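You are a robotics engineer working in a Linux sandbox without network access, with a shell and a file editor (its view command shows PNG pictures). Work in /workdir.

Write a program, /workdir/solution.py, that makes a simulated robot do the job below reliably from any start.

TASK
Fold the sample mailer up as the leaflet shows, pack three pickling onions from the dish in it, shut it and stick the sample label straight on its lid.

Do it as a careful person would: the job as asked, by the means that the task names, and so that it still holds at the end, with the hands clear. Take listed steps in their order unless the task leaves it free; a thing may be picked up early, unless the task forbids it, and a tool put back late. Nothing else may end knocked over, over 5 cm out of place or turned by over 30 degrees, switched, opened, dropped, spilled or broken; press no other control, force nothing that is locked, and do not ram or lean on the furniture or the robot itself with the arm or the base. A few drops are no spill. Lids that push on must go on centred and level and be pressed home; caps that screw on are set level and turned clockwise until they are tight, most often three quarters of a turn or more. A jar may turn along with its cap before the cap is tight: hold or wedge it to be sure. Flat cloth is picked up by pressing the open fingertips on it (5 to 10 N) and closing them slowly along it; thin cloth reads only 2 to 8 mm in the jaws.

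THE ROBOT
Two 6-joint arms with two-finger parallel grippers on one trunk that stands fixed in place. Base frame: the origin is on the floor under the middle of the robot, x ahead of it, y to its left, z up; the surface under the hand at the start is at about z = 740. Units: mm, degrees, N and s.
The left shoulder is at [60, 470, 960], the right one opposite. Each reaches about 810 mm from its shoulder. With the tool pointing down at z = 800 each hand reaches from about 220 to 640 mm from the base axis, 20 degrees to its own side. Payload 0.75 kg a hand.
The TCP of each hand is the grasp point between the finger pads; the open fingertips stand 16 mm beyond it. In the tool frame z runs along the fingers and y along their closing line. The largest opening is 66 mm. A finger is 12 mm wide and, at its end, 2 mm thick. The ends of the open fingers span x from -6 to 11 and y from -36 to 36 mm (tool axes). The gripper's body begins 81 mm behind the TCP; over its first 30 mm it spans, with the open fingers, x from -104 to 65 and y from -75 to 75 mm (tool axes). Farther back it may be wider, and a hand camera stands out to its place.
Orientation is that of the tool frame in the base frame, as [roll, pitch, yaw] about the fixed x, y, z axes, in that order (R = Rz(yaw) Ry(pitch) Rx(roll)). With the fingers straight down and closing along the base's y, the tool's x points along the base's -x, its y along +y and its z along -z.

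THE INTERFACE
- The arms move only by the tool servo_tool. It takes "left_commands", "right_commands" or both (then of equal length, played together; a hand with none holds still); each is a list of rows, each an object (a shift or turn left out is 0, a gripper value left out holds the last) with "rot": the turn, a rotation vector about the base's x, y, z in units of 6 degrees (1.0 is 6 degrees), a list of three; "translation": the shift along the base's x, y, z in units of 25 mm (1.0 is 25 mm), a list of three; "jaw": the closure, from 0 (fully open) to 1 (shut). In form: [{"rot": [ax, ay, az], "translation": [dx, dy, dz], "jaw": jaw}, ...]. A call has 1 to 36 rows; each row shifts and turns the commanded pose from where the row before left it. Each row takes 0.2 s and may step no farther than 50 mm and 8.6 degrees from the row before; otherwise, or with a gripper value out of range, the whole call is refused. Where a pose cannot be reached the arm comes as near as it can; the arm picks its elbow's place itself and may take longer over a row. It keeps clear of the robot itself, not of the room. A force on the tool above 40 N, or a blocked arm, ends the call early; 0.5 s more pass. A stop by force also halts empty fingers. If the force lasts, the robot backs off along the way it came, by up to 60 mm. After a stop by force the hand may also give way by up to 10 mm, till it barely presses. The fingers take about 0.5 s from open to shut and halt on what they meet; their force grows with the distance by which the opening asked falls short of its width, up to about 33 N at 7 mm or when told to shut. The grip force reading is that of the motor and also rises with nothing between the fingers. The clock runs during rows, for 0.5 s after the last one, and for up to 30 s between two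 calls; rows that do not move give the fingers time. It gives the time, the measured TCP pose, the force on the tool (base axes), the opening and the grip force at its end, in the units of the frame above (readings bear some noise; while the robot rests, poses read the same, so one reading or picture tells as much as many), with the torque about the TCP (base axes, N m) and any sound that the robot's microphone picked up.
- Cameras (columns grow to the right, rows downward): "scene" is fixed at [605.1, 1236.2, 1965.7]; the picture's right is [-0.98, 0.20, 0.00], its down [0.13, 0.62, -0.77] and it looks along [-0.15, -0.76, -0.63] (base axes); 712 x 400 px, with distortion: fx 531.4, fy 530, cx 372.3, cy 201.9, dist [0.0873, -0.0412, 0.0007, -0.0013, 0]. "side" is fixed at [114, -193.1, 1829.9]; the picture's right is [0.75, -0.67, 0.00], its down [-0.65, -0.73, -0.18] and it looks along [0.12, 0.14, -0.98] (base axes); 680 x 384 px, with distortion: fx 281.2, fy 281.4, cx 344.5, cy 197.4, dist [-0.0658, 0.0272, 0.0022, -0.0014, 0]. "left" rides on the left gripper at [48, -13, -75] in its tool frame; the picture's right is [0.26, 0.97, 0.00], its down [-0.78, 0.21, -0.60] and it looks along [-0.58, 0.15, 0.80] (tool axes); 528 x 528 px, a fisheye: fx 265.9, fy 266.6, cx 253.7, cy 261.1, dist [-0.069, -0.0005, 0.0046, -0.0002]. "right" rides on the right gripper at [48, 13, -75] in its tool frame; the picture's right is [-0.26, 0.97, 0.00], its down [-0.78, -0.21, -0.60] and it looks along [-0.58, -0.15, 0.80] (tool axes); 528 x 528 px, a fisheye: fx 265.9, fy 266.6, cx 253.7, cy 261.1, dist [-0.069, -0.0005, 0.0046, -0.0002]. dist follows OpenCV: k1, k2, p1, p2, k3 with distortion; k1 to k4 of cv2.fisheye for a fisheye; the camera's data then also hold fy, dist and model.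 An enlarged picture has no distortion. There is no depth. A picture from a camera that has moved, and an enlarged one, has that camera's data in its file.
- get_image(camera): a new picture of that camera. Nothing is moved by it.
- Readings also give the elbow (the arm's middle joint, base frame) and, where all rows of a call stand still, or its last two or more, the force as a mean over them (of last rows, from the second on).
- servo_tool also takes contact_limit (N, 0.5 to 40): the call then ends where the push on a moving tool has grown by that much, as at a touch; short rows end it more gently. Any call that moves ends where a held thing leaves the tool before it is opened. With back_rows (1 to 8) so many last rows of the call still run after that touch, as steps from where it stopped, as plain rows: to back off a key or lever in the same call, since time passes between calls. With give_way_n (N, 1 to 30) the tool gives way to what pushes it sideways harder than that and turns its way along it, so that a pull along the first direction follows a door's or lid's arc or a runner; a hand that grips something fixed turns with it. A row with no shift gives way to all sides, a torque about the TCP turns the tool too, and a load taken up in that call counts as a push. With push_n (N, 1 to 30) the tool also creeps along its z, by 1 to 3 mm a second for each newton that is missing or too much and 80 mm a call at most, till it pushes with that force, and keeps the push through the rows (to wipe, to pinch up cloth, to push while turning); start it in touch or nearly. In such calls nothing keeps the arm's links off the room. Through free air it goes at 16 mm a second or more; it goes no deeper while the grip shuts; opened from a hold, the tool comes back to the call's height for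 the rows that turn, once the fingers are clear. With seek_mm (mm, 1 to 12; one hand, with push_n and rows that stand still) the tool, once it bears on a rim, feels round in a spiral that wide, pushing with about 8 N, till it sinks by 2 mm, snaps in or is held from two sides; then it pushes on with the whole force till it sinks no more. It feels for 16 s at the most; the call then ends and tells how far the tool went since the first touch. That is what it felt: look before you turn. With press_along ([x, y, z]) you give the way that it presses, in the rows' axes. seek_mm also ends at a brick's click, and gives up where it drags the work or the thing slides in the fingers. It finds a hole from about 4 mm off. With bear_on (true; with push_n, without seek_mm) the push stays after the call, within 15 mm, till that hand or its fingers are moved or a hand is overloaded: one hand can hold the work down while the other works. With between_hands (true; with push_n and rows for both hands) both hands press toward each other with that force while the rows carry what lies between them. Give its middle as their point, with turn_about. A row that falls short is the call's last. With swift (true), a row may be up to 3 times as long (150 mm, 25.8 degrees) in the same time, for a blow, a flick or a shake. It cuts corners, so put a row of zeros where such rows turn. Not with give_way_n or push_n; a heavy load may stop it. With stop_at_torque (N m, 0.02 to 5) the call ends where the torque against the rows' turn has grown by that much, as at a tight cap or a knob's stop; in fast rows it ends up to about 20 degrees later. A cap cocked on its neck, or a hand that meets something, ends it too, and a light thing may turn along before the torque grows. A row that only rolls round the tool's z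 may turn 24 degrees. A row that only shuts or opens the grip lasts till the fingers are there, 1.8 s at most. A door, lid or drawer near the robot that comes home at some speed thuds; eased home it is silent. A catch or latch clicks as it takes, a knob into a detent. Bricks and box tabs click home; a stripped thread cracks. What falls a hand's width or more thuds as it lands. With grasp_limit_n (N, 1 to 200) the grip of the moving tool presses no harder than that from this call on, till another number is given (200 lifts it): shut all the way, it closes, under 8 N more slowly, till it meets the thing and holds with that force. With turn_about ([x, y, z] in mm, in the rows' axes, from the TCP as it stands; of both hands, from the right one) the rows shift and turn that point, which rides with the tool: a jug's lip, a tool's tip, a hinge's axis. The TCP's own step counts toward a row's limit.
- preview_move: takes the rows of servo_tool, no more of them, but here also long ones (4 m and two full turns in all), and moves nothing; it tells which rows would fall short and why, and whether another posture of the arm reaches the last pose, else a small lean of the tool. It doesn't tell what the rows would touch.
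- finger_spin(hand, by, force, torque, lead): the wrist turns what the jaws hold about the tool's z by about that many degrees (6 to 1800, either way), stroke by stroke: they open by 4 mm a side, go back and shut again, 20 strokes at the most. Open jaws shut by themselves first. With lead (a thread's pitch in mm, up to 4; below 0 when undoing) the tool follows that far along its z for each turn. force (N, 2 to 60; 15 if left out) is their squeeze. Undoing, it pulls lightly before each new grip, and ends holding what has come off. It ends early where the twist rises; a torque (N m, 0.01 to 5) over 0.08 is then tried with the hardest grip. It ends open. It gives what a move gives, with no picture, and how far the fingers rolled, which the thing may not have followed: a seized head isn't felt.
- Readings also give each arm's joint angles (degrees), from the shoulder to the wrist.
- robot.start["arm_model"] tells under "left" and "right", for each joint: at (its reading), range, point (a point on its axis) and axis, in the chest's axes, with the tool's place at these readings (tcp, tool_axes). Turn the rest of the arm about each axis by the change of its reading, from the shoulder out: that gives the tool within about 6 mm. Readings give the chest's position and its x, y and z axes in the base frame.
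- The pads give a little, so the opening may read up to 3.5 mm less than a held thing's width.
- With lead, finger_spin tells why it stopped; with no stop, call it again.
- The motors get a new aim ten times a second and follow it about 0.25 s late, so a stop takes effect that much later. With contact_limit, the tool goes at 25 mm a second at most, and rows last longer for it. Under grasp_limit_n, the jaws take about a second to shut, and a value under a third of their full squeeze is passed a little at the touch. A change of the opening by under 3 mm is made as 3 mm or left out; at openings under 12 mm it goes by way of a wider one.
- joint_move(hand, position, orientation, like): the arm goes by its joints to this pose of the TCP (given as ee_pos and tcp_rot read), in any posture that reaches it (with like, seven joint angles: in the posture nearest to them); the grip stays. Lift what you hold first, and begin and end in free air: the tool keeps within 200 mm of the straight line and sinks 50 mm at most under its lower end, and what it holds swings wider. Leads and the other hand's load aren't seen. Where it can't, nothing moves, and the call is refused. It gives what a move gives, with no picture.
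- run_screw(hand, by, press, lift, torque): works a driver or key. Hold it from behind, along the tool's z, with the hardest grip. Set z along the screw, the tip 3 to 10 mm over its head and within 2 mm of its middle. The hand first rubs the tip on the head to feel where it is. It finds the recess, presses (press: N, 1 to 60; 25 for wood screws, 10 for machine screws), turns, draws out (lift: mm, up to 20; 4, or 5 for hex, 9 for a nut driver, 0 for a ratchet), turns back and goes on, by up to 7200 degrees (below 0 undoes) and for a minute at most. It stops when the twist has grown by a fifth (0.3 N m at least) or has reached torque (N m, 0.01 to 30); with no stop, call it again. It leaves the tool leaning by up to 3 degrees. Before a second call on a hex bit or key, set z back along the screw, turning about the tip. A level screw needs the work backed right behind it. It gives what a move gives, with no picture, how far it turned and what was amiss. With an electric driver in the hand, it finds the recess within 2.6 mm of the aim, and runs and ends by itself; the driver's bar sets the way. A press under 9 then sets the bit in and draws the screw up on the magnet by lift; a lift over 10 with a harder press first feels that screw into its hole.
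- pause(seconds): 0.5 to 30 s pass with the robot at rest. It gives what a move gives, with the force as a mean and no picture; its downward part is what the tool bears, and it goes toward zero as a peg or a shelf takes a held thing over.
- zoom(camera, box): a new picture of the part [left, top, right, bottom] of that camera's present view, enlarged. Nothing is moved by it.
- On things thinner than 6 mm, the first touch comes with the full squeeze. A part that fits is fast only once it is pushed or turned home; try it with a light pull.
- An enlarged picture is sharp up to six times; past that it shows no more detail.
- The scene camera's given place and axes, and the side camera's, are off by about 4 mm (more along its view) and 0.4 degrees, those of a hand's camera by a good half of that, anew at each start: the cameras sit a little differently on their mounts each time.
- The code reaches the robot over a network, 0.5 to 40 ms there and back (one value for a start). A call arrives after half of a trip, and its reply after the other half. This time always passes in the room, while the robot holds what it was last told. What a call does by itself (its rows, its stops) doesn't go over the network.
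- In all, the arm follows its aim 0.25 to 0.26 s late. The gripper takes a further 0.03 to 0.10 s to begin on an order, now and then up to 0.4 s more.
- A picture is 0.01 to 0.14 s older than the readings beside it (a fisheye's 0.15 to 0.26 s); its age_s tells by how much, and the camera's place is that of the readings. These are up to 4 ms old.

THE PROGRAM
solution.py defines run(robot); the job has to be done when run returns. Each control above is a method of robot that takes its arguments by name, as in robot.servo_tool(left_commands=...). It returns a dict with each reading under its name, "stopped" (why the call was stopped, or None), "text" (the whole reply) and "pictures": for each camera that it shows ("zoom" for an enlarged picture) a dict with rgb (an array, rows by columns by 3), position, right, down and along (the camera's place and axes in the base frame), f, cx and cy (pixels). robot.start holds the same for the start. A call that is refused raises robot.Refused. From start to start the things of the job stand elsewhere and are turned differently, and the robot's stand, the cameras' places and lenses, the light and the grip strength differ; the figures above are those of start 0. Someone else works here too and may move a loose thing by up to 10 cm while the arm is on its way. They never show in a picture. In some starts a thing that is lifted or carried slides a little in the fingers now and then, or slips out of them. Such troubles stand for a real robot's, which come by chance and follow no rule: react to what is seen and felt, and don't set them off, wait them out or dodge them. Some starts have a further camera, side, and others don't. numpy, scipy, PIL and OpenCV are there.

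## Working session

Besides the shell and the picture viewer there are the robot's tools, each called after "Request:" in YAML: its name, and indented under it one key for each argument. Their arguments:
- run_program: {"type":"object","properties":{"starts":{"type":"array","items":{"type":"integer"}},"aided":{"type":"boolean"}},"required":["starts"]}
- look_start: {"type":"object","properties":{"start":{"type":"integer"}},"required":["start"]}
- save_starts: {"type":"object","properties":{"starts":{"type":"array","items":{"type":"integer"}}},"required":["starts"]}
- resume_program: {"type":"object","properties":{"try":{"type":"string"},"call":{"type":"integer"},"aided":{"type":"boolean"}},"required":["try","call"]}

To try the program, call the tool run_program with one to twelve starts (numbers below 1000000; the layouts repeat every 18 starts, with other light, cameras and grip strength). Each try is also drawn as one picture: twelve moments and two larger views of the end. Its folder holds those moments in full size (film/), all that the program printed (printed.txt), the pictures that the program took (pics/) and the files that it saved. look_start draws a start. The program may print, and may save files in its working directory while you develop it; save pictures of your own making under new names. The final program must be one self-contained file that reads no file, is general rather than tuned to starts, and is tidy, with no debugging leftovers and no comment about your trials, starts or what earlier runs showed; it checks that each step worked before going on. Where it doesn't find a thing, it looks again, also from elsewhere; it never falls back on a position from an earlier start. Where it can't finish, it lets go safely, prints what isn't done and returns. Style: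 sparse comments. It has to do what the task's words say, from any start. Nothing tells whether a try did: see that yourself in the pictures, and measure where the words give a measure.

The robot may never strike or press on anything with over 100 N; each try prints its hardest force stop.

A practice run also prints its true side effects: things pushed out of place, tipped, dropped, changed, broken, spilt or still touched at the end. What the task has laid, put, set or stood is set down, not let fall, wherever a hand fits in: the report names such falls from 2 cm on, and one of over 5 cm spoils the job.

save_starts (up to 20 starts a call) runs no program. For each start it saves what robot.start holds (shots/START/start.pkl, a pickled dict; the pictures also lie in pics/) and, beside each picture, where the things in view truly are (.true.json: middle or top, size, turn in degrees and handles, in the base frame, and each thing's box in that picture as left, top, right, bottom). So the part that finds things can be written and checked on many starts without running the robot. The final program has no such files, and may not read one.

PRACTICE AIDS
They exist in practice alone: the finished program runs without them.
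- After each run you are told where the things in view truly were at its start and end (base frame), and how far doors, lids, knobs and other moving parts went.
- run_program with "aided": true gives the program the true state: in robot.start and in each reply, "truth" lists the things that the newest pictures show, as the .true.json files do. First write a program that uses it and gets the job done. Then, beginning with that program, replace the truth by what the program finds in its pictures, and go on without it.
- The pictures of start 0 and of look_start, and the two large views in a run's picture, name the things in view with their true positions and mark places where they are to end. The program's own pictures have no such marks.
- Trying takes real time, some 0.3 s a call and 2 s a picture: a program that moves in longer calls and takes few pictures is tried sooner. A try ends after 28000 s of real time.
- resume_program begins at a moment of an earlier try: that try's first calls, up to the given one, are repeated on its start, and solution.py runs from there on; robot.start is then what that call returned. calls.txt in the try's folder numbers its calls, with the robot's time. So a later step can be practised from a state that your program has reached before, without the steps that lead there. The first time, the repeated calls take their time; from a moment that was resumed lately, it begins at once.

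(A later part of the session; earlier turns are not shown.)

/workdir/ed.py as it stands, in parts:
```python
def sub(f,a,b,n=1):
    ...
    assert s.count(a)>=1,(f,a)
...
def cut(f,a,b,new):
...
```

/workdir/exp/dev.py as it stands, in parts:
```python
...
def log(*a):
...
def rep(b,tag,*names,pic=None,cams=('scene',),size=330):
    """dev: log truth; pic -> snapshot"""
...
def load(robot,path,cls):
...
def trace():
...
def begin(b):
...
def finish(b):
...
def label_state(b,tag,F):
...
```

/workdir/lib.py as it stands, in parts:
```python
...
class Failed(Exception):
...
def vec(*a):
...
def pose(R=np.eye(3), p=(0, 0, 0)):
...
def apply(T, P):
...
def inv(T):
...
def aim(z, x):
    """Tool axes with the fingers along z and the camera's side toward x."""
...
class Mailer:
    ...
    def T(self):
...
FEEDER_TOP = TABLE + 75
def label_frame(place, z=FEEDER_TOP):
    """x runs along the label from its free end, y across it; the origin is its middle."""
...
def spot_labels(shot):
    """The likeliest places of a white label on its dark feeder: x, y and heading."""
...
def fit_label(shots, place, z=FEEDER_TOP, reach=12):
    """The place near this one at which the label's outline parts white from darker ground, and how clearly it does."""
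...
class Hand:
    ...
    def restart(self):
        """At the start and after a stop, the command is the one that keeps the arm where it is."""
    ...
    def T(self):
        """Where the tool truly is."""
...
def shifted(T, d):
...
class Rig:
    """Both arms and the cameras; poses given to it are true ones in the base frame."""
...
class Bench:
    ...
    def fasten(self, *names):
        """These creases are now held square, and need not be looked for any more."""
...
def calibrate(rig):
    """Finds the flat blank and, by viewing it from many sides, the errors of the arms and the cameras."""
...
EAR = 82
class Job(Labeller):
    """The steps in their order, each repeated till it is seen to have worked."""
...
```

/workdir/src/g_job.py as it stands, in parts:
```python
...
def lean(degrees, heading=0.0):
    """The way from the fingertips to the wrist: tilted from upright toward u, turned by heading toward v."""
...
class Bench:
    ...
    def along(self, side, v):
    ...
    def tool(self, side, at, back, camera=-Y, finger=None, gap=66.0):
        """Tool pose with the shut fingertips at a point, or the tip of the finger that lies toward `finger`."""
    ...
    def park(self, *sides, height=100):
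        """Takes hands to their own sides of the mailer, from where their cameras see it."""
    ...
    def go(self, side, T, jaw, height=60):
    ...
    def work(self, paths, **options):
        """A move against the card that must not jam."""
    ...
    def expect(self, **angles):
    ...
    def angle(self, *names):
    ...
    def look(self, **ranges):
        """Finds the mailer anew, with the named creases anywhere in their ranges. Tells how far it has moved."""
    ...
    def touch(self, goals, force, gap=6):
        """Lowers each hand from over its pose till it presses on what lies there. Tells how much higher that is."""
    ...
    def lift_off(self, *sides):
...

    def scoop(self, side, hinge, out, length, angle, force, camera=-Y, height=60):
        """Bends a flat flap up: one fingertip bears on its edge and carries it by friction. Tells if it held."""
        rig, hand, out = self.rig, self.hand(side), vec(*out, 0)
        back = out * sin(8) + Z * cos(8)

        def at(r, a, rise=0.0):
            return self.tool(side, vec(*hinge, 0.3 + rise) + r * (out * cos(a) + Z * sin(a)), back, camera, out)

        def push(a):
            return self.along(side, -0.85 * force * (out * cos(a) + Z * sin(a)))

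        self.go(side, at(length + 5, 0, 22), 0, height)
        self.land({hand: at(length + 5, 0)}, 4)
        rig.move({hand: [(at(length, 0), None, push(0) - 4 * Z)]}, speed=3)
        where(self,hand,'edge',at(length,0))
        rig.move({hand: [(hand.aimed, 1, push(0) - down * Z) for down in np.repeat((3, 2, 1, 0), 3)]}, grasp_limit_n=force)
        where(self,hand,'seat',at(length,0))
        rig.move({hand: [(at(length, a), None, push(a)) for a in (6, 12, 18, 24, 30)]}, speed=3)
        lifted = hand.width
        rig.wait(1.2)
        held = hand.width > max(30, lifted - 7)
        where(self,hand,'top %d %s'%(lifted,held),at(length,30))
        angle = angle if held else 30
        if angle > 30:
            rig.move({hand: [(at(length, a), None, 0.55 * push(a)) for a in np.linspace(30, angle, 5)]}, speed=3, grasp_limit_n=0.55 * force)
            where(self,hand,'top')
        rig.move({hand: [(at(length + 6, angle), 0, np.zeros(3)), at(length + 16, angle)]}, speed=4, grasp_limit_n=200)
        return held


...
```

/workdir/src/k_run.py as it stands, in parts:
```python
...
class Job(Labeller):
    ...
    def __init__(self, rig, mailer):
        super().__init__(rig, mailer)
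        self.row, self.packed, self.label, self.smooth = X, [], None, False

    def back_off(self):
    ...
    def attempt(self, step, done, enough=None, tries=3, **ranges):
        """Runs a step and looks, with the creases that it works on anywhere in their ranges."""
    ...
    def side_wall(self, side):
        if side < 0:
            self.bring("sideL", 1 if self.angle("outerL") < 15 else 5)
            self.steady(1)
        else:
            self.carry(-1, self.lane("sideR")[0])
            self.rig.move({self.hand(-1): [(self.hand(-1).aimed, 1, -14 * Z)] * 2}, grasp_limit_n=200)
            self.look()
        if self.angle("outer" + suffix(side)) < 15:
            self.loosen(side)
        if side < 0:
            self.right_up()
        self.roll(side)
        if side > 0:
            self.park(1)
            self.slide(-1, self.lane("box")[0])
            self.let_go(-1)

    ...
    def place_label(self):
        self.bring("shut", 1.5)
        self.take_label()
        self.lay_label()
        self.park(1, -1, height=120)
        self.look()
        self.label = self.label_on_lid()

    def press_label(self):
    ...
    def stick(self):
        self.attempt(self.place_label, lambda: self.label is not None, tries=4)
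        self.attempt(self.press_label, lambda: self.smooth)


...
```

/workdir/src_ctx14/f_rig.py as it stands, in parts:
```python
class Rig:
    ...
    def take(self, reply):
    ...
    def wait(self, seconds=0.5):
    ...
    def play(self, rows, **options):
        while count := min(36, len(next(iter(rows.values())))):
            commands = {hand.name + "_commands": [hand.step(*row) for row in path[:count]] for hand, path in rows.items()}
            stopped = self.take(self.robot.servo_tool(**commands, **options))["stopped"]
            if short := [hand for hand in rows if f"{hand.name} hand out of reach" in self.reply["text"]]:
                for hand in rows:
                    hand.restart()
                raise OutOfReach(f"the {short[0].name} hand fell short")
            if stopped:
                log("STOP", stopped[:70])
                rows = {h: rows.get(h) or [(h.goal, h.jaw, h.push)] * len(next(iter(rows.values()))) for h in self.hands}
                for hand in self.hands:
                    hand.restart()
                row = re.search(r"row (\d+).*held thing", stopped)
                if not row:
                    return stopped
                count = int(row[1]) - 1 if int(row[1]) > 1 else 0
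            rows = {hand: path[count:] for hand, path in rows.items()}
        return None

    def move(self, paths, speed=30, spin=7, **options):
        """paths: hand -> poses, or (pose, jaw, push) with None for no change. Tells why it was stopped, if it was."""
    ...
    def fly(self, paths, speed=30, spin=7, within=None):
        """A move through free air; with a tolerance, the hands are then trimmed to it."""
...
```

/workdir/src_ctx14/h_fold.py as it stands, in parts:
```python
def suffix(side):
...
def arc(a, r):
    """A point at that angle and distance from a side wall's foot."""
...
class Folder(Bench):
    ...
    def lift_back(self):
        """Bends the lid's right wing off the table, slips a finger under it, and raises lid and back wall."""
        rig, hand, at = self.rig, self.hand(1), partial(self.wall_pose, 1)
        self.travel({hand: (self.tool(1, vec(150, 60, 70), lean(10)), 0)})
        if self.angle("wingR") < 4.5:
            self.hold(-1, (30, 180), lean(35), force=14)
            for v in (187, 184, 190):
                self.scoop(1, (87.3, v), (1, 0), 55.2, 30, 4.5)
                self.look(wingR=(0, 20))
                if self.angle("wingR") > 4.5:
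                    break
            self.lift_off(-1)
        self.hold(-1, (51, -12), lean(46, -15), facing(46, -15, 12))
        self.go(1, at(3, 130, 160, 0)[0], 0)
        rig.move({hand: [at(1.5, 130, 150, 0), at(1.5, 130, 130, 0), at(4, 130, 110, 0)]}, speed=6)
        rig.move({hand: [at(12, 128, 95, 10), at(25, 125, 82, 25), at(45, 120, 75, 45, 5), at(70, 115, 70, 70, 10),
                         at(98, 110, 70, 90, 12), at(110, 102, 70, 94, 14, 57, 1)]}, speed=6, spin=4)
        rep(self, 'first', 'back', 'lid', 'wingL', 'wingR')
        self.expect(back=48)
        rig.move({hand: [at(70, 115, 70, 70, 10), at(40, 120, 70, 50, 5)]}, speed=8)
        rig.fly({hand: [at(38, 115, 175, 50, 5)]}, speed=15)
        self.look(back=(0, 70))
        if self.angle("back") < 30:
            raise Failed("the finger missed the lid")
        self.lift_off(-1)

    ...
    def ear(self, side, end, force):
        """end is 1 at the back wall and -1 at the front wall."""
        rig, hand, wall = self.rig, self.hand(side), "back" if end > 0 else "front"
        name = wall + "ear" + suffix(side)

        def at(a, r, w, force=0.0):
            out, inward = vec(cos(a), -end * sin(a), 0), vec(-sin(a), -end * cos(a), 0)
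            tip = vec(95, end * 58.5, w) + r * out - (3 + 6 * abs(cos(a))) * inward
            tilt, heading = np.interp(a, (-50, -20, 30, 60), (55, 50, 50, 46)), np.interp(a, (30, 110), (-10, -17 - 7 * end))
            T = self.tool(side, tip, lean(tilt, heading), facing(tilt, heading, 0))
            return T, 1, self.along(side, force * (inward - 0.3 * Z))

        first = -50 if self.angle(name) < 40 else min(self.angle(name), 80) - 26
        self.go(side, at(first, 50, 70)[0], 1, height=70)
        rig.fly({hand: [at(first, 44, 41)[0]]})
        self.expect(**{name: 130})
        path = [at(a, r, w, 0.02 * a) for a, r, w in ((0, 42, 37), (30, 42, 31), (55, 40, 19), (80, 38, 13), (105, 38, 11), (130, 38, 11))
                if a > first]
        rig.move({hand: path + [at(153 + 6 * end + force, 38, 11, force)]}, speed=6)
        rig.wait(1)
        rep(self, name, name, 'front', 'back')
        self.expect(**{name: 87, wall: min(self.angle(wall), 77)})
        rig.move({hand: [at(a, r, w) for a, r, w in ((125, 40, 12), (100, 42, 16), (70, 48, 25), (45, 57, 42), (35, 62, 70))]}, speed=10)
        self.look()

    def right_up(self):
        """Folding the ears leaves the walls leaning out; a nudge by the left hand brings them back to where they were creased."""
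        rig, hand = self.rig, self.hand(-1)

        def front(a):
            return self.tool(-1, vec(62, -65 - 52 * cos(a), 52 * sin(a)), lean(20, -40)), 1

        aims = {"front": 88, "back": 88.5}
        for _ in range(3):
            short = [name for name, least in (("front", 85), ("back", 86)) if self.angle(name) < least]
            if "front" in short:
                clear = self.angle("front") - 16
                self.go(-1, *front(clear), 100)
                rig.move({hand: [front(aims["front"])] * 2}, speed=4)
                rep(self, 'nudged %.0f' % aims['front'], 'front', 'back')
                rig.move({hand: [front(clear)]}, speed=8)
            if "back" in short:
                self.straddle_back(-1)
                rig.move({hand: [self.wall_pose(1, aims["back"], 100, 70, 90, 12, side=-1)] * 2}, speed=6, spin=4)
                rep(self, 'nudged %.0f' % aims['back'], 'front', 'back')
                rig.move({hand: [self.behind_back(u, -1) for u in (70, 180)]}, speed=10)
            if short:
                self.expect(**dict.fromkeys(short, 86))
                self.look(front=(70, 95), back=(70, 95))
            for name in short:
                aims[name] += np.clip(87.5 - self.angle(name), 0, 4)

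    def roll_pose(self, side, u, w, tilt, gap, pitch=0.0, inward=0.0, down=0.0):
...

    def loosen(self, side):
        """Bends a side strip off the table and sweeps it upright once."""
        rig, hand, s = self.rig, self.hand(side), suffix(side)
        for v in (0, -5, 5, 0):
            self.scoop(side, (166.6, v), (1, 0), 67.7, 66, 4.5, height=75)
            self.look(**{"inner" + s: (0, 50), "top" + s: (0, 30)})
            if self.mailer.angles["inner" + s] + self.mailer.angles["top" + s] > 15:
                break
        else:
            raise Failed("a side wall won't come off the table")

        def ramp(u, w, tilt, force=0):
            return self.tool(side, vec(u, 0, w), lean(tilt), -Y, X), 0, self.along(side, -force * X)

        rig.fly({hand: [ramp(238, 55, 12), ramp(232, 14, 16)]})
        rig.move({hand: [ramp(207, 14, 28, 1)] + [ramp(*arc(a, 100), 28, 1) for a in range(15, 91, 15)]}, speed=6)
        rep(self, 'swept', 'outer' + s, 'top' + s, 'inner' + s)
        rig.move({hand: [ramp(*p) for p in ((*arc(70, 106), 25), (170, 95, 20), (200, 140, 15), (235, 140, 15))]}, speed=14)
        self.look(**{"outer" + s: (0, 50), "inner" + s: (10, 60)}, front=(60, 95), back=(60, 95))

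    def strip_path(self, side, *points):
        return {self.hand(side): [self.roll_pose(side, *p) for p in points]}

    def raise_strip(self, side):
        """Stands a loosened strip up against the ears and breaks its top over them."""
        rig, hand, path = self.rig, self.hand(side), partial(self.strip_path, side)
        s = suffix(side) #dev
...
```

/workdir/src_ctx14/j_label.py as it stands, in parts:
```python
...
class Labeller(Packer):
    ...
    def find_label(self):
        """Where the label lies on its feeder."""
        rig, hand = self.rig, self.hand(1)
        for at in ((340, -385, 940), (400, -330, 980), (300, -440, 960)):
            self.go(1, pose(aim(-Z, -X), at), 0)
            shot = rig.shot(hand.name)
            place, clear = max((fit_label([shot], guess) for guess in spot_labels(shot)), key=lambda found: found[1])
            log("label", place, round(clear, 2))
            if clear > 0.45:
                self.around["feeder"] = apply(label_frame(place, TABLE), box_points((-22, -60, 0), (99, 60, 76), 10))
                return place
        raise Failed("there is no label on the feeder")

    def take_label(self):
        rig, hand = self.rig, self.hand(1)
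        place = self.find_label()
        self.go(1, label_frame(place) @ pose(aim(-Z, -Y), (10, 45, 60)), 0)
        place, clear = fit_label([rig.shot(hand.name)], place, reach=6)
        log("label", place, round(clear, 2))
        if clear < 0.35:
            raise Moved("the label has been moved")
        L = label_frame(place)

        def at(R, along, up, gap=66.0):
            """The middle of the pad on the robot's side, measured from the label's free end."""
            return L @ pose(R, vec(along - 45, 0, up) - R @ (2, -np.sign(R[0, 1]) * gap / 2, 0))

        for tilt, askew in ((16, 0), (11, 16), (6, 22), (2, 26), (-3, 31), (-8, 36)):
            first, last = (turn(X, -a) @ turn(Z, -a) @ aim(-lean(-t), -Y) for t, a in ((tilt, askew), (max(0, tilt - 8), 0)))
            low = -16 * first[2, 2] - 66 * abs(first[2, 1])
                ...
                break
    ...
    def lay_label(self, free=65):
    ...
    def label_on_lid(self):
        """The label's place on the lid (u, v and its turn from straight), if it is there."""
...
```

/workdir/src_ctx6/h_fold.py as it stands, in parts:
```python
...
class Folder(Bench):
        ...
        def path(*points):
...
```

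```bash
cd /workdir && cp -r src src_ctx15 && cat ed.py && python3 - <<'E'
from ed import *
sub('src/f_rig.py','''            stopped = self.take(self.robot.servo_tool(**commands, **options))["stopped"]
''','''            try:
                stopped = self.take(self.robot.servo_tool(**commands, **options))["stopped"]
            except self.robot.Refused as error:
                self.wait()
                for hand in self.hands:
                    hand.restart()
                raise Failed(error)
''')
# wing
sub('src/h_fold.py','''        rig.move({hand: [at(1.5, 130, 150, 0), at(1.5, 130, 130, 0), at(4, 130, 110, 0)]}, speed=6)
        rig.move({hand: [at(12, 128, 95, 10), at(25, 125, 82, 25), at(45, 120, 75, 45, 5), at(70, 115, 70, 70, 10),
                         at(98, 110, 70, 90, 12), at(110, 102, 70, 94, 14, 57, 1)]}, speed=6, spin=4)
''','''        # A wing that has been bent far is too limp to lift the lid, so the finger then stays low till it is past the crease.
        under = ((4, 110), (12, 95), (25, 82), (45, 75)) if self.angle("wingR") < 14 else ((2, 84), (6, 74), (25, 72), (45, 72))
        rig.move({hand: [at(a, 130, u, 0) for a, u in ((1.5, 150), (1.5, 130), under[0])]}, speed=6)
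        rig.move({hand: [at(a, 131 - a / 4, u, a, max(0, a / 4 - 6)) for a, u in under[1:]]
                  + [at(70, 115, 70, 70, 10), at(98, 110, 70, 90, 12), at(110, 102, 70, 94, 14, 57, 1)]}, speed=6, spin=4)
''')
# ear log
sub('src/h_fold.py','''        rep(self, name, name, 'front', 'back')
''','''        rep(self, name, name, 'front', 'back')
        log('   earshort', name, self.mailer.T[:3, :3].T @ (hand.T - hand.aimed)[:3, 3], hand.force)
''')
# right_up
sub('src/h_fold.py','''        aims = {"front": 88, "back": 88.5}
        for _ in range(3):
            short = [name for name, least in (("front", 85), ("back", 86)) if self.angle(name) < least]
            if "front" in short:
                clear = self.angle("front") - 16
''','''        aims = {"front": 94 if -1 in self.rolled else 89, "back": 88.5}
        for tried in range(3):
            short = [name for name, least in (("front", 85 if tried else 180), ("back", 86)) if self.angle(name) < least]
            if "front" in short:
                clear = min(self.angle("front"), 80) - 16
''')
sub('src/h_fold.py','''            for name in short:
                aims[name] += np.clip(87.5 - self.angle(name), 0, 4)
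''','''            for name in short:
                aims[name] = min(95, aims[name] + np.clip(87.5 - self.angle(name), 0, 4))
''')
cut('src/h_fold.py','    def loosen(self, side):','    def strip_path(self','''    def loosen(self, side):
        """Bends a side strip off the table."""
        s = suffix(side)
        for v, keep in ((0, 0.55), (-5, 0.7), (5, 0.85), (0, 0.7)):
            self.scoop(side, (166.6, v), (1, 0), 67.7, 66, 4.5, height=75, keep=keep)
            self.look(**{"inner" + s: (0, 50), "top" + s: (0, 30)})
            if self.mailer.angles["inner" + s] + self.mailer.angles["top" + s] > 15:
                return
        raise Failed("a side wall won't come off the table")

    def sweep(self, side):
        """Sweeps a loosened strip upright once. Tells if that has bent its foot, which an ear in the way prevents."""
        rig, hand, s = self.rig, self.hand(side), suffix(side)

        def ramp(u, w, tilt, force=0):
            return self.tool(side, vec(u, 0, w), lean(tilt), -Y, X), 0, self.along(side, -force * X)

        self.go(side, *ramp(238, 55, 12)[:2], 55)
        rig.fly({hand: [ramp(232, 14, 16)]})
        rig.move({hand: [ramp(207, 14, 28, 1)] + [ramp(*arc(a, 100), 28, 1) for a in range(15, 91, 15)]}, speed=6)
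        rep(self, 'swept', 'outer' + s, 'top' + s, 'inner' + s)
        rig.move({hand: [ramp(*p) for p in ((*arc(70, 106), 25), (170, 95, 20), (200, 140, 15), (235, 140, 15))]}, speed=14)
        self.look(**{"outer" + s: (0, 50), "inner" + s: (10, 60)}, front=(60, 95), back=(60, 95))
        return self.angle("outer" + s) > 8

''')
sub('src/g_job.py','def scoop(self, side, hinge, out, length, angle, force, camera=-Y, height=60):','def scoop(self, side, hinge, out, length, angle, force, camera=-Y, height=60, keep=0.55):')
sub('src/g_job.py','0.55 * push(a)) for a in np.linspace(30, angle, 5)]}, speed=3, grasp_limit_n=0.55 * force)','keep * push(a)) for a in np.linspace(30, angle, 5)]}, speed=3, grasp_limit_n=keep * force)')
E
sed -n '/def loosen/,/def strip_path/p' src/h_fold.py | head -50
```

```text
def sub(f,a,b,n=1):
    s=open('/workdir/src/'+f).read()
    assert s.count(a)>=1,(f,a)
    if n==1: assert s.count(a)==1,(f,a,s.count(a))
    open('/workdir/src/'+f,'w').write(s.replace(a,b))
def cut(f,a,b,new):
    s=open('/workdir/src/'+f).read()
    i=s.index(a);j=s.index(b,i) if b else len(s)
    open('/workdir/src/'+f,'w').write(s[:i]+new+s[j:])
    def loosen(self, side):
        """Bends a side strip off the table and sweeps it upright once."""
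        rig, hand, s = self.rig, self.hand(side), suffix(side)
        for v in (0, -5, 5, 0):
            self.scoop(side, (166.6, v), (1, 0), 67.7, 66, 4.5, height=75)
            self.look(**{"inner" + s: (0, 50), "top" + s: (0, 30)})
            if self.mailer.angles["inner" + s] + self.mailer.angles["top" + s] > 15:
                break
        else:
            raise Failed("a side wall won't come off the table")

        def ramp(u, w, tilt, force=0):
            return self.tool(side, vec(u, 0, w), lean(tilt), -Y, X), 0, self.along(side, -force * X)

        rig.fly({hand: [ramp(238, 55, 12), ramp(232, 14, 16)]})
        rig.move({hand: [ramp(207, 14, 28, 1)] + [ramp(*arc(a, 100), 28, 1) for a in range(15, 91, 15)]}, speed=6)
        rep(self, 'swept', 'outer' + s, 'top' + s, 'inner' + s)
        rig.move({hand: [ramp(*p) for p in ((*arc(70, 106), 25), (170, 95, 20), (200, 140, 15), (235, 140, 15))]}, speed=14)
        self.look(**{"outer" + s: (0, 50), "inner" + s: (10, 60)}, front=(60, 95), back=(60, 95))

    def strip_path(self, side, *points):Traceback (most recent call last):
  File "<stdin>", line 2, in <module>
  File "/workdir/ed.py", line 2, in sub
    s=open('/workdir/src/'+f).read()
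      ~~~~^^^^^^^^^^^^^^^^^^^
FileNotFoundError: [Errno 2] No such file or directory: '/workdir/src/src/f_rig.py'
```

```bash
cd /workdir && python3 - <<'E'
from ed import *
sub('f_rig.py','''            stopped = self.take(self.robot.servo_tool(**commands, **options))["stopped"]
''','''            try:
                stopped = self.take(self.robot.servo_tool(**commands, **options))["stopped"]
            except self.robot.Refused as error:
                self.wait()
                for hand in self.hands:
                    hand.restart()
                raise Failed(error)
''')
# wing
sub('h_fold.py','''        rig.move({hand: [at(1.5, 130, 150, 0), at(1.5, 130, 130, 0), at(4, 130, 110, 0)]}, speed=6)
        rig.move({hand: [at(12, 128, 95, 10), at(25, 125, 82, 25), at(45, 120, 75, 45, 5), at(70, 115, 70, 70, 10),
                         at(98, 110, 70, 90, 12), at(110, 102, 70, 94, 14, 57, 1)]}, speed=6, spin=4)
''','''        # A wing that has been bent far is too limp to lift the lid, so the finger then stays low till it is past the crease.
        under = ((4, 110), (12, 95), (25, 82), (45, 75)) if self.angle("wingR") < 14 else ((2, 84), (6, 74), (25, 72), (45, 72))
        rig.move({hand: [at(a, 130, u, 0) for a, u in ((1.5, 150), (1.5, 130), under[0])]}, speed=6)
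        rig.move({hand: [at(a, 131 - a / 4, u, a, max(0, a / 4 - 6)) for a, u in under[1:]]
                  + [at(70, 115, 70, 70, 10), at(98, 110, 70, 90, 12), at(110, 102, 70, 94, 14, 57, 1)]}, speed=6, spin=4)
''')
# ear log
sub('h_fold.py','''        rep(self, name, name, 'front', 'back')
''','''        rep(self, name, name, 'front', 'back')
        log('   earshort', name, self.mailer.T[:3, :3].T @ (hand.T - hand.aimed)[:3, 3], hand.force)
''')
# right_up
sub('h_fold.py','''        aims = {"front": 88, "back": 88.5}
        for _ in range(3):
            short = [name for name, least in (("front", 85), ("back", 86)) if self.angle(name) < least]
            if "front" in short:
                clear = self.angle("front") - 16
''','''        aims = {"front": 94 if -1 in self.rolled else 89, "back": 88.5}
        for tried in range(3):
            short = [name for name, least in (("front", 85 if tried else 180), ("back", 86)) if self.angle(name) < least]
            if "front" in short:
                clear = min(self.angle("front"), 80) - 16
''')
sub('h_fold.py','''                aims[name] += np.clip(87.5 - self.angle(name), 0, 4)
''','''                aims[name] = min(95, aims[name] + np.clip(87.5 - self.angle(name), 0, 4))
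''')
cut('h_fold.py','    def loosen(self, side):','    def strip_path(self','''    def loosen(self, side):
        """Bends a side strip off the table."""
        s = suffix(side)
        for v, keep in ((0, 0.55), (-5, 0.7), (5, 0.85), (0, 0.7)):
            self.scoop(side, (166.6, v), (1, 0), 67.7, 66, 4.5, height=75, keep=keep)
            self.look(**{"inner" + s: (0, 50), "top" + s: (0, 30)})
            if self.mailer.angles["inner" + s] + self.mailer.angles["top" + s] > 15:
                return
        raise Failed("a side wall won't come off the table")

    def sweep(self, side):
        """Sweeps a loosened strip upright once. Tells if that has bent its foot, which an ear in the way prevents."""
        rig, hand, s = self.rig, self.hand(side), suffix(side)

        def ramp(u, w, tilt, force=0):
            return self.tool(side, vec(u, 0, w), lean(tilt), -Y, X), 0, self.along(side, -force * X)

        rig.fly({hand: [ramp(238, 55, 12), ramp(232, 14, 16)]})
        rig.move({hand: [ramp(207, 14, 28, 1)] + [ramp(*arc(a, 100), 28, 1) for a in range(15, 91, 15)]}, speed=6)
        rep(self, 'swept', 'outer' + s, 'top' + s, 'inner' + s)
        rig.move({hand: [ramp(*p) for p in ((*arc(70, 106), 25), (170, 95, 20), (200, 140, 15), (235, 140, 15))]}, speed=14)
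        self.look(**{"outer" + s: (0, 50), "inner" + s: (10, 60)}, front=(60, 95), back=(60, 95))
        return self.angle("outer" + s) > 8

    def clear_ears(self, side):
        for end, name in ((-1, "frontear"), (1, "backear")):
            self.expect(**{name + suffix(side): 70})
            self.ear(side, end, 4)
        self.go(side, self.tool(side, vec(238, 0, 110), lean(12)), 0, 110)

''')
sub('g_job.py','def scoop(self, side, hinge, out, length, angle, force, camera=-Y, height=60):','def scoop(self, side, hinge, out, length, angle, force, camera=-Y, height=60, keep=0.55):')
sub('g_job.py','0.55 * push(a)) for a in np.linspace(30, angle, 5)]}, speed=3, grasp_limit_n=0.55 * force)','keep * push(a)) for a in np.linspace(30, angle, 5)]}, speed=3, grasp_limit_n=keep * force)')
sub('k_run.py','''            self.loosen(side)
''','''            self.loosen(side)
            if not self.sweep(side):
                self.clear_ears(side)
                if not self.sweep(side):
                    raise Failed("a side wall won't come up")
''')
# label
sub('k_run.py','''        self.take_label()
        self.lay_label()
        self.park(1, -1, height=120)
        self.look()
        self.label = self.label_on_lid()
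''','''        if not self.laid:
            self.take_label()
            self.laid = True
            self.lay_label()
            self.park(1, -1, height=120)
            self.look()
        self.label, self.laid = self.label_on_lid(), False
''')
sub('k_run.py','''        self.row, self.packed, self.label, self.smooth = X, [], None, False
''','''        self.row, self.packed = X, []
        self.supply, self.laid, self.label, self.smooth = None, False, None, False
''')
sub('k_run.py','''self.attempt(self.place_label, lambda: self.label is not None, tries=4)''','''self.attempt(self.place_label, lambda: self.label is not None, tries=5)''')
sub('j_label.py','''            place, clear = max((fit_label([shot], guess) for guess in spot_labels(shot)), key=lambda found: found[1])
''','''            guesses = spot_labels(shot)
            if self.supply is not None:
                guesses += [vec(*apply(label_frame(self.supply), slid * X)[:2], self.supply[2]) for slid in (0, 18, 36)]
            place, clear = max((fit_label([shot], guess) for guess in guesses), key=lambda found: found[1])
''')
sub('j_label.py','''    def take_label(self):
        rig, hand = self.rig, self.hand(1)
        place = self.find_label()
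''','''    def restore_label(self, place):
        """Draws a label that a missed pick has pushed onto the feeder back over its edge. Tells if it had to."""
        L, hand = label_frame(self.supply), self.hand(1)
        slid, aside, _ = apply(inv(L), (*place[:2], FEEDER_TOP))
        log("slid", slid, aside)
        if not 5 < slid < 48 or abs(aside) > 12:
            return False
        first, last = (L @ pose(aim(-Z, -Y), (along, aside, 16)) for along in (slid, -1))
        self.go(1, shifted(first, 22 * Z), 1, 100)
        height = self.touch({hand: first}, 4)[0]
        self.work({hand: [(shifted(last, height * Z), 1, -4 * Z - 2 * L[:3, 0])] * 2}, speed=3)
        self.lift_off(1)
        label_state(self, 'drawn', L)
        return True

    def take_label(self):
        rig, hand = self.rig, self.hand(1)
        place = self.find_label()
        for _ in range(2):
            if self.supply is not None and self.restore_label(place):
                place = self.find_label()
        self.supply = place
''')
E
grep -n "self.seen\|def load" exp/dev.py | head; ./pts.sh 145_start208; ./pts.sh 145_start203;./pts.sh 145_start205; ./pts.sh 145_start202
```

```text
99:def load(robot,path,cls):
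s1:raise_back@42 s2:raise_front@158 s3:raise_front@232 s4:square_back@300 s5:earsL@334 s6:earsR@379 s7:side_wallL@421 s8:side_wallR@532 s9:side_wallR@604 s10:side_wallR@678 s11:side_wallR@747 
s1:raise_back@44 s2:raise_front@161 s3:raise_front@260 s4:square_back@325 s5:square_back@360 s6:earsL@395 s7:earsR@467 s8:side_wallL@533 s9:side_wallL@648 s10:side_wallL@713 s11:side_wallL@771 
s1:raise_back@44 s2:raise_back@168 s3:raise_back@240 
s1:raise_back@41 s2:raise_front@157 s3:raise_front@278 s4:square_back@316 s5:earsL@353 s6:earsR@424 s7:side_wallL@489 s8:side_wallL@618 s9:side_wallR@762 s10:pack_one@851 s11:pack_one@901 s12:pack_one@939 s13:fold_flaps@981 s14:lower_lid@1036 s15:lower_lid@1068 s16:place_label@1084 s17:place_label@1161 s18:place_label@1186 s19:place_label@1210 
```

```bash
cd /workdir && python3 - <<'E'
from ed import *
sub('j_label.py','''        place = self.find_label()
        for _ in range(2):
            if self.supply is not None and self.restore_label(place):
                place = self.find_label()
        self.supply = place
''','''        for _ in range(3):
            place = self.find_label()
            if self.supply is None or not self.restore_label(place):
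                self.supply = None
                break
''')
sub('j_label.py','''        L = label_frame(place)

        def at(R''','''        if self.supply is None:
            self.supply = place
        L = label_frame(place)

        def at(R''')
E
cat > exp/e44.py <<'E'
def run(robot):
    if robot.start['time']<1:
        rig=Rig(robot);job=Job(rig,None);begin(job)
        job.mailer=calibrate(rig);hand=rig.right
        job.supply=job.find_label();L=label_frame(job.supply)
        label_state(job,'first',L)
        first,last=(L @ pose(aim(-Z,-Y),(along,0,16)) for along in (5,32))
        job.go(1,shifted(first,22*Z),1,100)
        height=job.touch({hand:first},4)[0]
        job.work({hand:[(shifted(last,height*Z),1,-4*Z+2*L[:3,0])]*2},speed=3)
        job.lift_off(1)
        label_state(job,'pushed',L)
        job.take_label()
        return
    import glob
    t=robot.start['time']
    for p in glob.glob('/workdir/runs/1[4-9]*/s*.pkl'):
        log0=open(os.path.dirname(p)+'/log.txt').read()
        if 'saved %s t %s\n'%(os.path.basename(p)[:-4],round(t,1)) in log0 and np.abs(pickle.load(open(p,'rb'))['src']['left']['read'][:3,3]-robot.start['left_ee_pos']).max()<1: break
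    else: raise Exception('no pkl for %s'%t)
    job=load(robot,p,Job);log(p)
    try:
        if 'start205' in p: job.attempt(job.raise_back, lambda: job.angle('back')>=52, back=(0, 90), backearL=(-30, 0), backearR=(-30, 0))
        else:
            walls = {"front": (60, 95), "back": (60, 95)}
            if 'start208' in p:
                names=['frontearR','backearR']
                job.attempt(partial(job.ears, 1), lambda: job.angle(*names)>=EAR, lambda: job.angle(*names)>=74, **walls, **dict.fromkeys(names, (0, 100)))
            for side in (-1,1) if 'start208' in p else (-1,):
                outer, top, inner = (name + suffix(side) for name in ("outer", "top", "inner"))
                job.attempt(partial(job.side_wall, side), lambda: side in job.clicked and job.angle(outer) > 72, tries=2,
                             **walls, **{outer: (0, 95), inner: (0, 110), top: (0, 90)})
                job.fasten(*walls, outer, top, inner, "frontear" + suffix(side), "backear" + suffix(side))
    except Failed as e: log('GAVE UP',e,trace())
    finish(job)
E
./mk.sh exp/dev.py exp/e44.py
```

```text
(no output)
```

Request:
run_program:
  starts: [202,129]
  aided: true

```text
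start 202: the program ran to its end; ended at 84 s after 88 calls; force stops 0; side effects: ship label is still touched; picture: runs/146_start202/film.png
truly, at the start (base frame, mm): sample mailer middle [253.0, -23.0, 741.0], turned -101.0 degrees; pickling onion middle [357.0, 408.0, 764.0], turned 164.0 degrees; sample mailer inside top [257.0, -23.0, 743.0], turned -101.0 degrees; pickling onion middle [313.0, 262.0, 763.0], turned 164.0 degrees; pickling onion middle [330.0, 337.0, 765.0], turned 164.0 degrees; sample label middle [316.0, -431.0, 815.0], turned -84.0 degrees; dish middle [335.0, 335.0, 749.0], turned 164.0 degrees; sample mailer back wall middle [341.0, -39.0, 741.0], turned to -0.0 degrees (shut 90.0, open 0.0); sample mailer left inner wall middle [290.0, 176.0, 741.0], turned to 0.0 degrees (shut 90.0, open 0.0); sample mailer right back ear middle [317.0, -157.0, 741.0], turned to 0.0 degrees (shut 90.0, open 0.0); sample mailer right outer wall middle [229.0, -151.0, 741.0], turned to -0.0 degrees (shut 90.0, open 0.0); sample mailer left wall top middle [284.0, 141.0, 741.0], turned to 0.0 degrees (shut 90.0, open 0.0); sample mailer right wall top middle [223.0, -187.0, 741.0], turned to 0.0 degrees (shut 90.0, open 0.0); sample mailer left back ear middle [361.0, 79.0, 741.0], turned to 0.0 degrees (shut 90.0, open 0.0); sample mailer front wall middle [166.0, -6.0, 741.0], turned to 0.0 degrees (shut 90.0, open 0.0); sample mailer lid middle [427.0, -55.0, 741.0], turned to -0.0 degrees (shut 90.0, open 0.0)
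truly, at the end (base frame, mm): sample mailer middle [253.0, -23.0, 741.0], turned -101.0 degrees; pickling onion middle [357.0, 408.0, 764.0], turned 164.0 degrees; sample mailer inside top [257.0, -23.0, 743.0], turned -101.0 degrees; pickling onion middle [313.0, 262.0, 763.0], turned 164.0 degrees; pickling onion middle [330.0, 337.0, 765.0], turned 164.0 degrees; sample label middle [371.0, -425.0, 903.0], turned -84.0 degrees; label feeder middle [354.0, -427.0, 777.0], turned -84.0 degrees; dish middle [335.0, 335.0, 749.0], turned 164.0 degrees; sample mailer left inner wall middle [290.0, 176.0, 741.0], turned to 0.0 degrees (shut 90.0, open 0.0); sample mailer left wall top middle [284.0, 141.0, 741.0], turned to 0.0 degrees (shut 90.0, open 0.0); sample mailer right inner wall middle [216.0, -221.0, 741.0], turned to 0.0 degrees (shut 90.0, open 0.0); sample mailer right lid wing middle [406.0, -164.0, 741.0], turned to 0.0 degrees (shut 90.0, open 0.0); sample mailer left outer wall middle [277.0, 106.0, 741.0], turned to -0.0 degrees (shut 90.0, open 0.0); sample mailer right back ear middle [317.0, -157.0, 741.0], turned to 0.0 degrees (shut 90.0, open 0.0); sample mailer right wall top middle [223.0, -187.0, 741.0], turned to 0.0 degrees (shut 90.0, open 0.0); sample mailer left back ear middle [361.0, 79.0, 741.0], turned to 0.0 degrees (shut 90.0, open 0.0)
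truly, parts that move: sample mailer back wall turns from 90 (shut) to 0 (open) degrees: -0 at the start, -0 to -0 on the way, -0 at the end; sample mailer left inner wall turns from 90 (shut) to 0 (open) degrees: 0 at the start, 0 to 0 on the way, 0 at the end; sample mailer right back ear turns from 90 (shut) to 0 (open) degrees: 0 at the start, 0 to 0 on the way, 0 at the end; sample mailer right outer wall turns from 90 (shut) to 0 (open) degrees: -0 at the start, -0 to -0 on the way, -0 at the end; sample mailer left wall top turns from 90 (shut) to 0 (open) degrees: 0 at the start, 0 to 0 on the way, 0 at the end; sample mailer right wall top turns from 90 (shut) to 0 (open) degrees: 0 at the start, 0 to 0 on the way, 0 at the end; sample mailer left back ear turns from 90 (shut) to 0 (open) degrees: 0 at the start, 0 to 0 on the way, 0 at the end; sample mailer front wall turns from 90 (shut) to 0 (open) degrees: 0 at the start, 0 to 0 on the way, 0 at the end

start 129: the program crashed; ended at 47 s after 46 calls; force stops 1, the hardest at 40 N; side effects: ship label is still touched; picture: runs/146_start129/film.png
truly, at the start (base frame, mm): sample mailer middle [292.0, -5.0, 741.0], turned -128.0 degrees; pickling onion middle [365.0, 387.0, 763.0], turned 42.0 degrees; sample mailer inside top [295.0, -7.0, 743.0], turned -128.0 degrees; pickling onion middle [420.0, 334.0, 765.0], turned 42.0 degrees; pickling onion middle [467.0, 274.0, 764.0], turned 42.0 degrees; sample label middle [290.0, -420.0, 815.0], turned -82.0 degrees; sample mailer back wall middle [363.0, -59.0, 741.0], turned to -0.0 degrees (shut 90.0, open 0.0); sample mailer right outer wall middle [212.0, -108.0, 741.0], turned to -0.0 degrees (shut 90.0, open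 0.0); sample mailer right back ear middle [288.0, -153.0, 741.0], turned to 0.0 degrees (shut 90.0, open 0.0); dish middle [416.0, 330.0, 749.0], turned 42.0 degrees; sample mailer front wall middle [222.0, 50.0, 741.0], turned to 0.0 degrees (shut 90.0, open 0.0); sample mailer right wall top middle [190.0, -136.0, 741.0], turned to 0.0 degrees (shut 90.0, open 0.0); sample mailer right front ear middle [149.0, -46.0, 741.0], turned to -0.0 degrees (shut 90.0, open 0.0); sample mailer lid middle [432.0, -113.0, 741.0], turned to -0.0 degrees (shut 90.0, open 0.0); sample mailer right inner wall middle [168.0, -164.0, 741.0], turned to 0.0 degrees (shut 90.0, open 0.0); sample mailer left outer wall middle [373.0, 99.0, 741.0], turned to -0.0 degrees (shut 90.0, open 0.0)
truly, at the end (base frame, mm): sample mailer middle [292.0, -5.0, 741.0], turned -128.0 degrees; pickling onion middle [365.0, 387.0, 763.0], turned 42.0 degrees; sample mailer inside top [295.0, -7.0, 743.0], turned -128.0 degrees; pickling onion middle [420.0, 334.0, 765.0], turned 42.0 degrees; pickling onion middle [467.0, 274.0, 764.0], turned 42.0 degrees; sample label middle [290.0, -420.0, 815.0], turned -82.0 degrees; label feeder middle [327.0, -414.0, 777.0], turned -82.0 degrees; dish middle [416.0, 330.0, 749.0], turned 42.0 degrees; sample mailer right lid wing middle [364.0, -201.0, 741.0], turned to 0.0 degrees (shut 90.0, open 0.0); sample mailer right back ear middle [288.0, -153.0, 741.0], turned to 0.0 degrees (shut 90.0, open 0.0); sample mailer right inner wall middle [168.0, -164.0, 741.0], turned to 0.0 degrees (shut 90.0, open 0.0); sample mailer left front ear middle [297.0, 144.0, 741.0], turned to -0.0 degrees (shut 90.0, open 0.0); sample mailer left inner wall middle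 [416.0, 155.0, 741.0], turned to 0.0 degrees (shut 90.0, open 0.0); sample mailer right wall top middle [190.0, -136.0, 741.0], turned to 0.0 degrees (shut 90.0, open 0.0); sample mailer left wall top middle [395.0, 127.0, 741.0], turned to 0.0 degrees (shut 90.0, open 0.0); sample mailer right outer wall middle [212.0, -108.0, 741.0], turned to -0.0 degrees (shut 90.0, open 0.0)
truly, parts that move: sample mailer back wall turns from 90 (shut) to 0 (open) degrees: -0 at the start, -0 to -0 on the way, -0 at the end; sample mailer right outer wall turns from 90 (shut) to 0 (open) degrees: -0 at the start, -0 to -0 on the way, -0 at the end; sample mailer right back ear turns from 90 (shut) to 0 (open) degrees: 0 at the start, 0 to 0 on the way, 0 at the end; sample mailer front wall turns from 90 (shut) to 0 (open) degrees: 0 at the start, 0 to 0 on the way, 0 at the end; sample mailer right wall top turns from 90 (shut) to 0 (open) degrees: 0 at the start, 0 to 0 on the way, 0 at the end; sample mailer right front ear turns from 90 (shut) to 0 (open) degrees: -0 at the start, -0 to -0 on the way, -0 at the end; sample mailer lid turns from 90 (shut) to 0 (open) degrees: -0 at the start, -0 to -0 on the way, -0 at the end; sample mailer right inner wall turns from 90 (shut) to 0 (open) degrees: 0 at the start, 0 to 0 on the way, 0 at the end
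Traceback (most recent call last):
  File "solution.py", line 2377, in run
    job.work({hand:[(shifted(last,height*Z),1,-4*Z+2*L[:3,0])]*2},speed=3)
    ~~~~~~~~^^^^^^^^^^^^^^^^^^^^^^^^^^^^^^^^^^^^^^^^^^^^^^^^^^^^^^^^^^^^^^
  File "solution.py", line 1014, in work
    raise Failed(f"a hand jammed on the card: {stopped}")
<run_path>.Failed: a hand jammed on the card: stopped in row 5 (right hand): the force on the tool passed its limit at 40 N (the readings are from after the stop); the commanded pose is now the measured one
```

Request:
resume_program:
  try: "145_start205"
  call: 168
  aided: true

```text
start 205: the program ran to its end; ended at 286 s after 91 calls; force stops 0; side effects: none; picture: runs/147_start205/film.png
truly, at the start (base frame, mm): sample mailer middle [338.0, -23.0, 741.0], turned -60.0 degrees; pickling onion middle [272.0, 278.0, 764.0], turned -90.0 degrees; sample mailer inside top [341.0, -21.0, 743.0], turned -60.0 degrees; pickling onion middle [348.0, 272.0, 765.0], turned -90.0 degrees; pickling onion middle [424.0, 277.0, 763.0], turned -90.0 degrees; sample label middle [338.0, -425.0, 815.0], turned -69.0 degrees; sample mailer front wall middle [261.0, -67.0, 741.0], turned to 0.0 degrees (shut 90.0, open 0.0); sample mailer right outer wall middle [403.0, -136.0, 741.0], turned to -0.0 degrees (shut 90.0, open 0.0); sample mailer right front ear middle [322.0, -170.0, 741.0], turned to -0.0 degrees (shut 90.0, open 0.0); sample mailer back wall middle [415.0, 22.0, 741.0], turned to -0.0 degrees (shut 90.0, open 0.0); sample mailer right wall top middle [421.0, -167.0, 741.0], turned to 0.0 degrees (shut 90.0, open 0.0); sample mailer right back ear middle [473.0, -83.0, 741.0], turned to 0.0 degrees (shut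 90.0, open 0.0); sample mailer right inner wall middle [439.0, -198.0, 741.0], turned to 0.0 degrees (shut 90.0, open 0.0); sample mailer left front ear middle [202.0, 37.0, 741.0], turned to -0.0 degrees (shut 90.0, open 0.0); sample mailer left outer wall middle [272.0, 91.0, 741.0], turned to -0.0 degrees (shut 90.0, open 0.0); dish middle [348.0, 277.0, 749.0], turned -90.0 degrees
truly, at the end (base frame, mm): sample mailer middle [289.0, -16.0, 741.0], turned -90.0 degrees; pickling onion middle [272.0, 280.0, 764.0], turned -91.0 degrees; sample mailer inside top [293.0, -16.0, 743.0], turned -90.0 degrees; pickling onion middle [348.0, 274.0, 765.0], turned -91.0 degrees; pickling onion middle [424.0, 278.0, 763.0], turned -91.0 degrees; sample label middle [338.0, -425.0, 815.0], turned -69.0 degrees; sample mailer right lid wing middle [397.0, -123.0, 851.0], turned to 32.5 degrees (shut 90.0, open 0.0); sample mailer left lid wing middle [407.0, 95.0, 844.0], turned to 0.3 degrees (shut 90.0, open 0.0); sample mailer right back ear middle [362.0, -136.0, 768.0], turned to 0.0 degrees (shut 90.0, open 0.0); sample mailer left back ear middle [361.0, 104.0, 768.0], turned to 0.0 degrees (shut 90.0, open 0.0); dish middle [348.0, 279.0, 749.0], turned -91.0 degrees; sample mailer right inner wall middle [289.0, -218.0, 742.0], turned to 0.3 degrees (shut 90.0, open 0.0); sample mailer left inner wall middle [289.0, 186.0, 742.0], turned to 0.1 degrees (shut 90.0, open 0.0); sample mailer right wall top middle [289.0, -183.0, 742.0], turned to 0.3 degrees (shut 90.0, open 0.0); sample mailer left wall top middle [289.0, 151.0, 742.0], turned to -0.1 degrees (shut 90.0, open 0.0); sample mailer right outer wall middle [289.0, -147.0, 742.0], turned to 0.0 degrees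 (shut 90.0, open 0.0)
truly, parts that move: sample mailer front wall turns from 90 (shut) to 0 (open) degrees: 0 at the start, 0 to 0.3 on the way, 0.3 at the end; sample mailer right outer wall turns from 90 (shut) to 0 (open) degrees: -0 at the start, -0 to 2.5 on the way, 0 at the end; sample mailer right front ear turns from 90 (shut) to 0 (open) degrees: -0 at the start, -0 to 1 on the way, 1 at the end; sample mailer back wall turns from 90 (shut) to 0 (open) degrees: -0 at the start, -0 to 104.5 on the way, 39.9 at the end; sample mailer right wall top turns from 90 (shut) to 0 (open) degrees: 0 at the start, 0 to 0.3 on the way, 0.3 at the end; sample mailer right back ear turns from 90 (shut) to 0 (open) degrees: 0 at the start, -0.1 to 1.3 on the way, 0 at the end; sample mailer right inner wall turns from 90 (shut) to 0 (open) degrees: 0 at the start, 0 to 0.7 on the way, 0.3 at the end; sample mailer left front ear turns from 90 (shut) to 0 (open) degrees: -0 at the start, -0.7 to 0.8 on the way, 0.8 at the end
```

```bash
cd /workdir; ls -lt --time-style=full-iso runs | head -5; for d in runs/146_* runs/147_*; do echo $d; ls -l --time-style=full-iso $d/log.txt; grep -v "touch\|^bring" $d/log.txt | cut -c1-190 | tail -22; done
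```

```text
total 988
drwxr-xr-x 6 agent agent 4096 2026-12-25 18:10:37.193449259 +0000 147_start205
drwxr-xr-x 4 agent agent 4096 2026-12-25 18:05:50.329437159 +0000 146_start202
drwxr-xr-x 4 agent agent 4096 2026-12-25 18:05:07.621435358 +0000 146_start129
drwxr-xr-x 6 agent agent 4096 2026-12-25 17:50:54.813399388 +0000 145_start209
runs/146_start129
-rw-r--r-- 1 agent agent 840 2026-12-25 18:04:51.063646914 +0000 runs/146_start129/log.txt
changed 0.0000
calib [ 291.3   -7.7 -128. ] 2399.2 1.9 (292.0, -5.0, 741.0, -128.0, 0) [-1.1 -0.4  0.3  4.3  0.1  2.3 -0.7  0.7 -3.8 -0.2 -0.2 -0. ] [ 0.5 -0.2 -0.1 -2.1  0.7  1.6  0.7 -1.5 -0.  -0.  -0.1 
KEYS {'right_mean force': '[0.65, 0.35, 3.51]', 'left_mean force': '[1.83, -0.91, -3.13]'}
label [ 287. -422.    8.] 0.8
  label first [-0.6  0.5 -0.5] 66.0 [(array([3.2, 1.6, 0. ]), -90, 0, [814.0, 816.0])] 
KEYS {'stops so far': '1, the hardest at 40 N', 'stopped in row 5 (right hand)': 'the force on the tool passed its limit at 40 N (the readings are from after the stop); the commanded pose is
STOP stopped in row 5 (right hand): the force on the tool passed its limit 
runs/146_start202
-rw-r--r-- 1 agent agent 1313 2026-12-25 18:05:35.497436534 +0000 runs/146_start202/log.txt
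changed 0.0000
calib [ 251.   -27.6 -100.8] 2198.6 2.7 (253.0, -23.0, 741.0, -101.0, 0) [-0.3 -0.2 -0.2  3.7 -0.5  0.9  1.8  0.4 -2.4  0.  -0.1 -0. ] [ 0.6  0.2 -0.1 -3.2  1.8  4.6 -1.2  0.6  0.3 -0.  -0.1
KEYS {'right_mean force': '[1.81, 1.01, 3.42]', 'left_mean force': '[2.46, -1.28, -3.08]'}
label [ 311.3 -436.3    5.7] 0.8
  label first [-1.  -0.4 -0.1] 66.1 [(array([5.2, 4.8, 0. ]), -90, 0, [814.0, 816.0])] 
  label pushed [ 0.1 -0.1 -0.5] 0.0 [(array([7.2, 4.6, 0. ]), -90, 0, [815.0, 816.0])] 
label [ 312.9 -436.2    5.7] 0.8
slid 1.6 -0.1
label [ 312.7 -435.2    5.7] 0.7
stance 16 -2.8
  label push [-1.3  0.2 -0.6] 66.1 [(array([5.7, 3.7, 1. ]), -90, 0, [815.0, 817.0])] 
  label half [-0.1  0.5  0.4] 66.1 [(array([10.7,  3.2, 11. ]), -90, 0, [815.0, 838.0])] 
  label curl [-0.7  0.5  0.2] 66.1 [(array([15.7,  3.7, 14. ]), -90, 0, [815.0, 844.0])] 
  label shut [-0.4  0.6 -0.1] 0.0 [(array([18.7,  3.4, 15. ]), -90, 0, [815.0, 845.0])] 
  label off [0.9 0.5 1.1] 0.0 [(array([59. ,  4.4, 88. ]), -90, 83, [859.0, 948.0])] 
runs/147_start205
-rw-r--r-- 1 agent agent 2107 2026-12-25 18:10:25.713448774 +0000 runs/147_start205/log.txt
/workdir/runs/145_start205/s2.pkl
== 3 raise_back
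saved s3 t 178.1
KEYS {"right joints allow a turn about the tool's z of": '[150.0, -200.0]'}
KEYS {"left joints allow a turn about the tool's z of": '[190.0, -160.0]'}
look1 confirm [289   3 -89] err [ 5.9  1.5 -0.6] sup 419 wingR=31/40
look2 bring [296 -19 -90] err [4.8 1.  0. ] sup 679 wingR=31/40
look3 confirm [296 -20 -90] err [5.4 0.3 0.1] sup 518
first b104 l5 w0 w40 at [291, -19, -90] l:rail-wingL -1
look4 lift_back [295 -19 -90] err [ 4.2  0.2 -0.1] sup 487 back=45/45~0 wingR=33/40
look5 confirm [294 -16 -90] err [ 4.3  0.9 -0.1] sup 528 wingR=34/40
over w13 backearR0 l-0 b45 at [290, -19, -90] 
look6 find_mailer [294 -15 -90] err [ 4.9  1.  -0.1] sup 703 back=59/nan~0 backearR=-0/0~2 backearL=-1/0~1
TIMES 114 cpu 5 {'servo_tool': (61, 95), 'zoom': (12, 7), 'get_image': (12, 8)}
END t 284.5
  label end [-1.2  0.7 -1. ] 65.8 [(array([410. ,  44.8,  75. ]), 21, 0, [814.0, 816.0])] 
{'at': (289.0, -16.0, 741.0, -90.0, 0), 'tilt': 0, 'backearL': 0.0, 'backearR': 0.0, 'wingR': 32.5, 'wingL': 0.3, 'outerL': -0.0, 'outerR': 0.0, 'topL': -0.1, 'topR': 0.3, 'back': 45.0, 'inn
```

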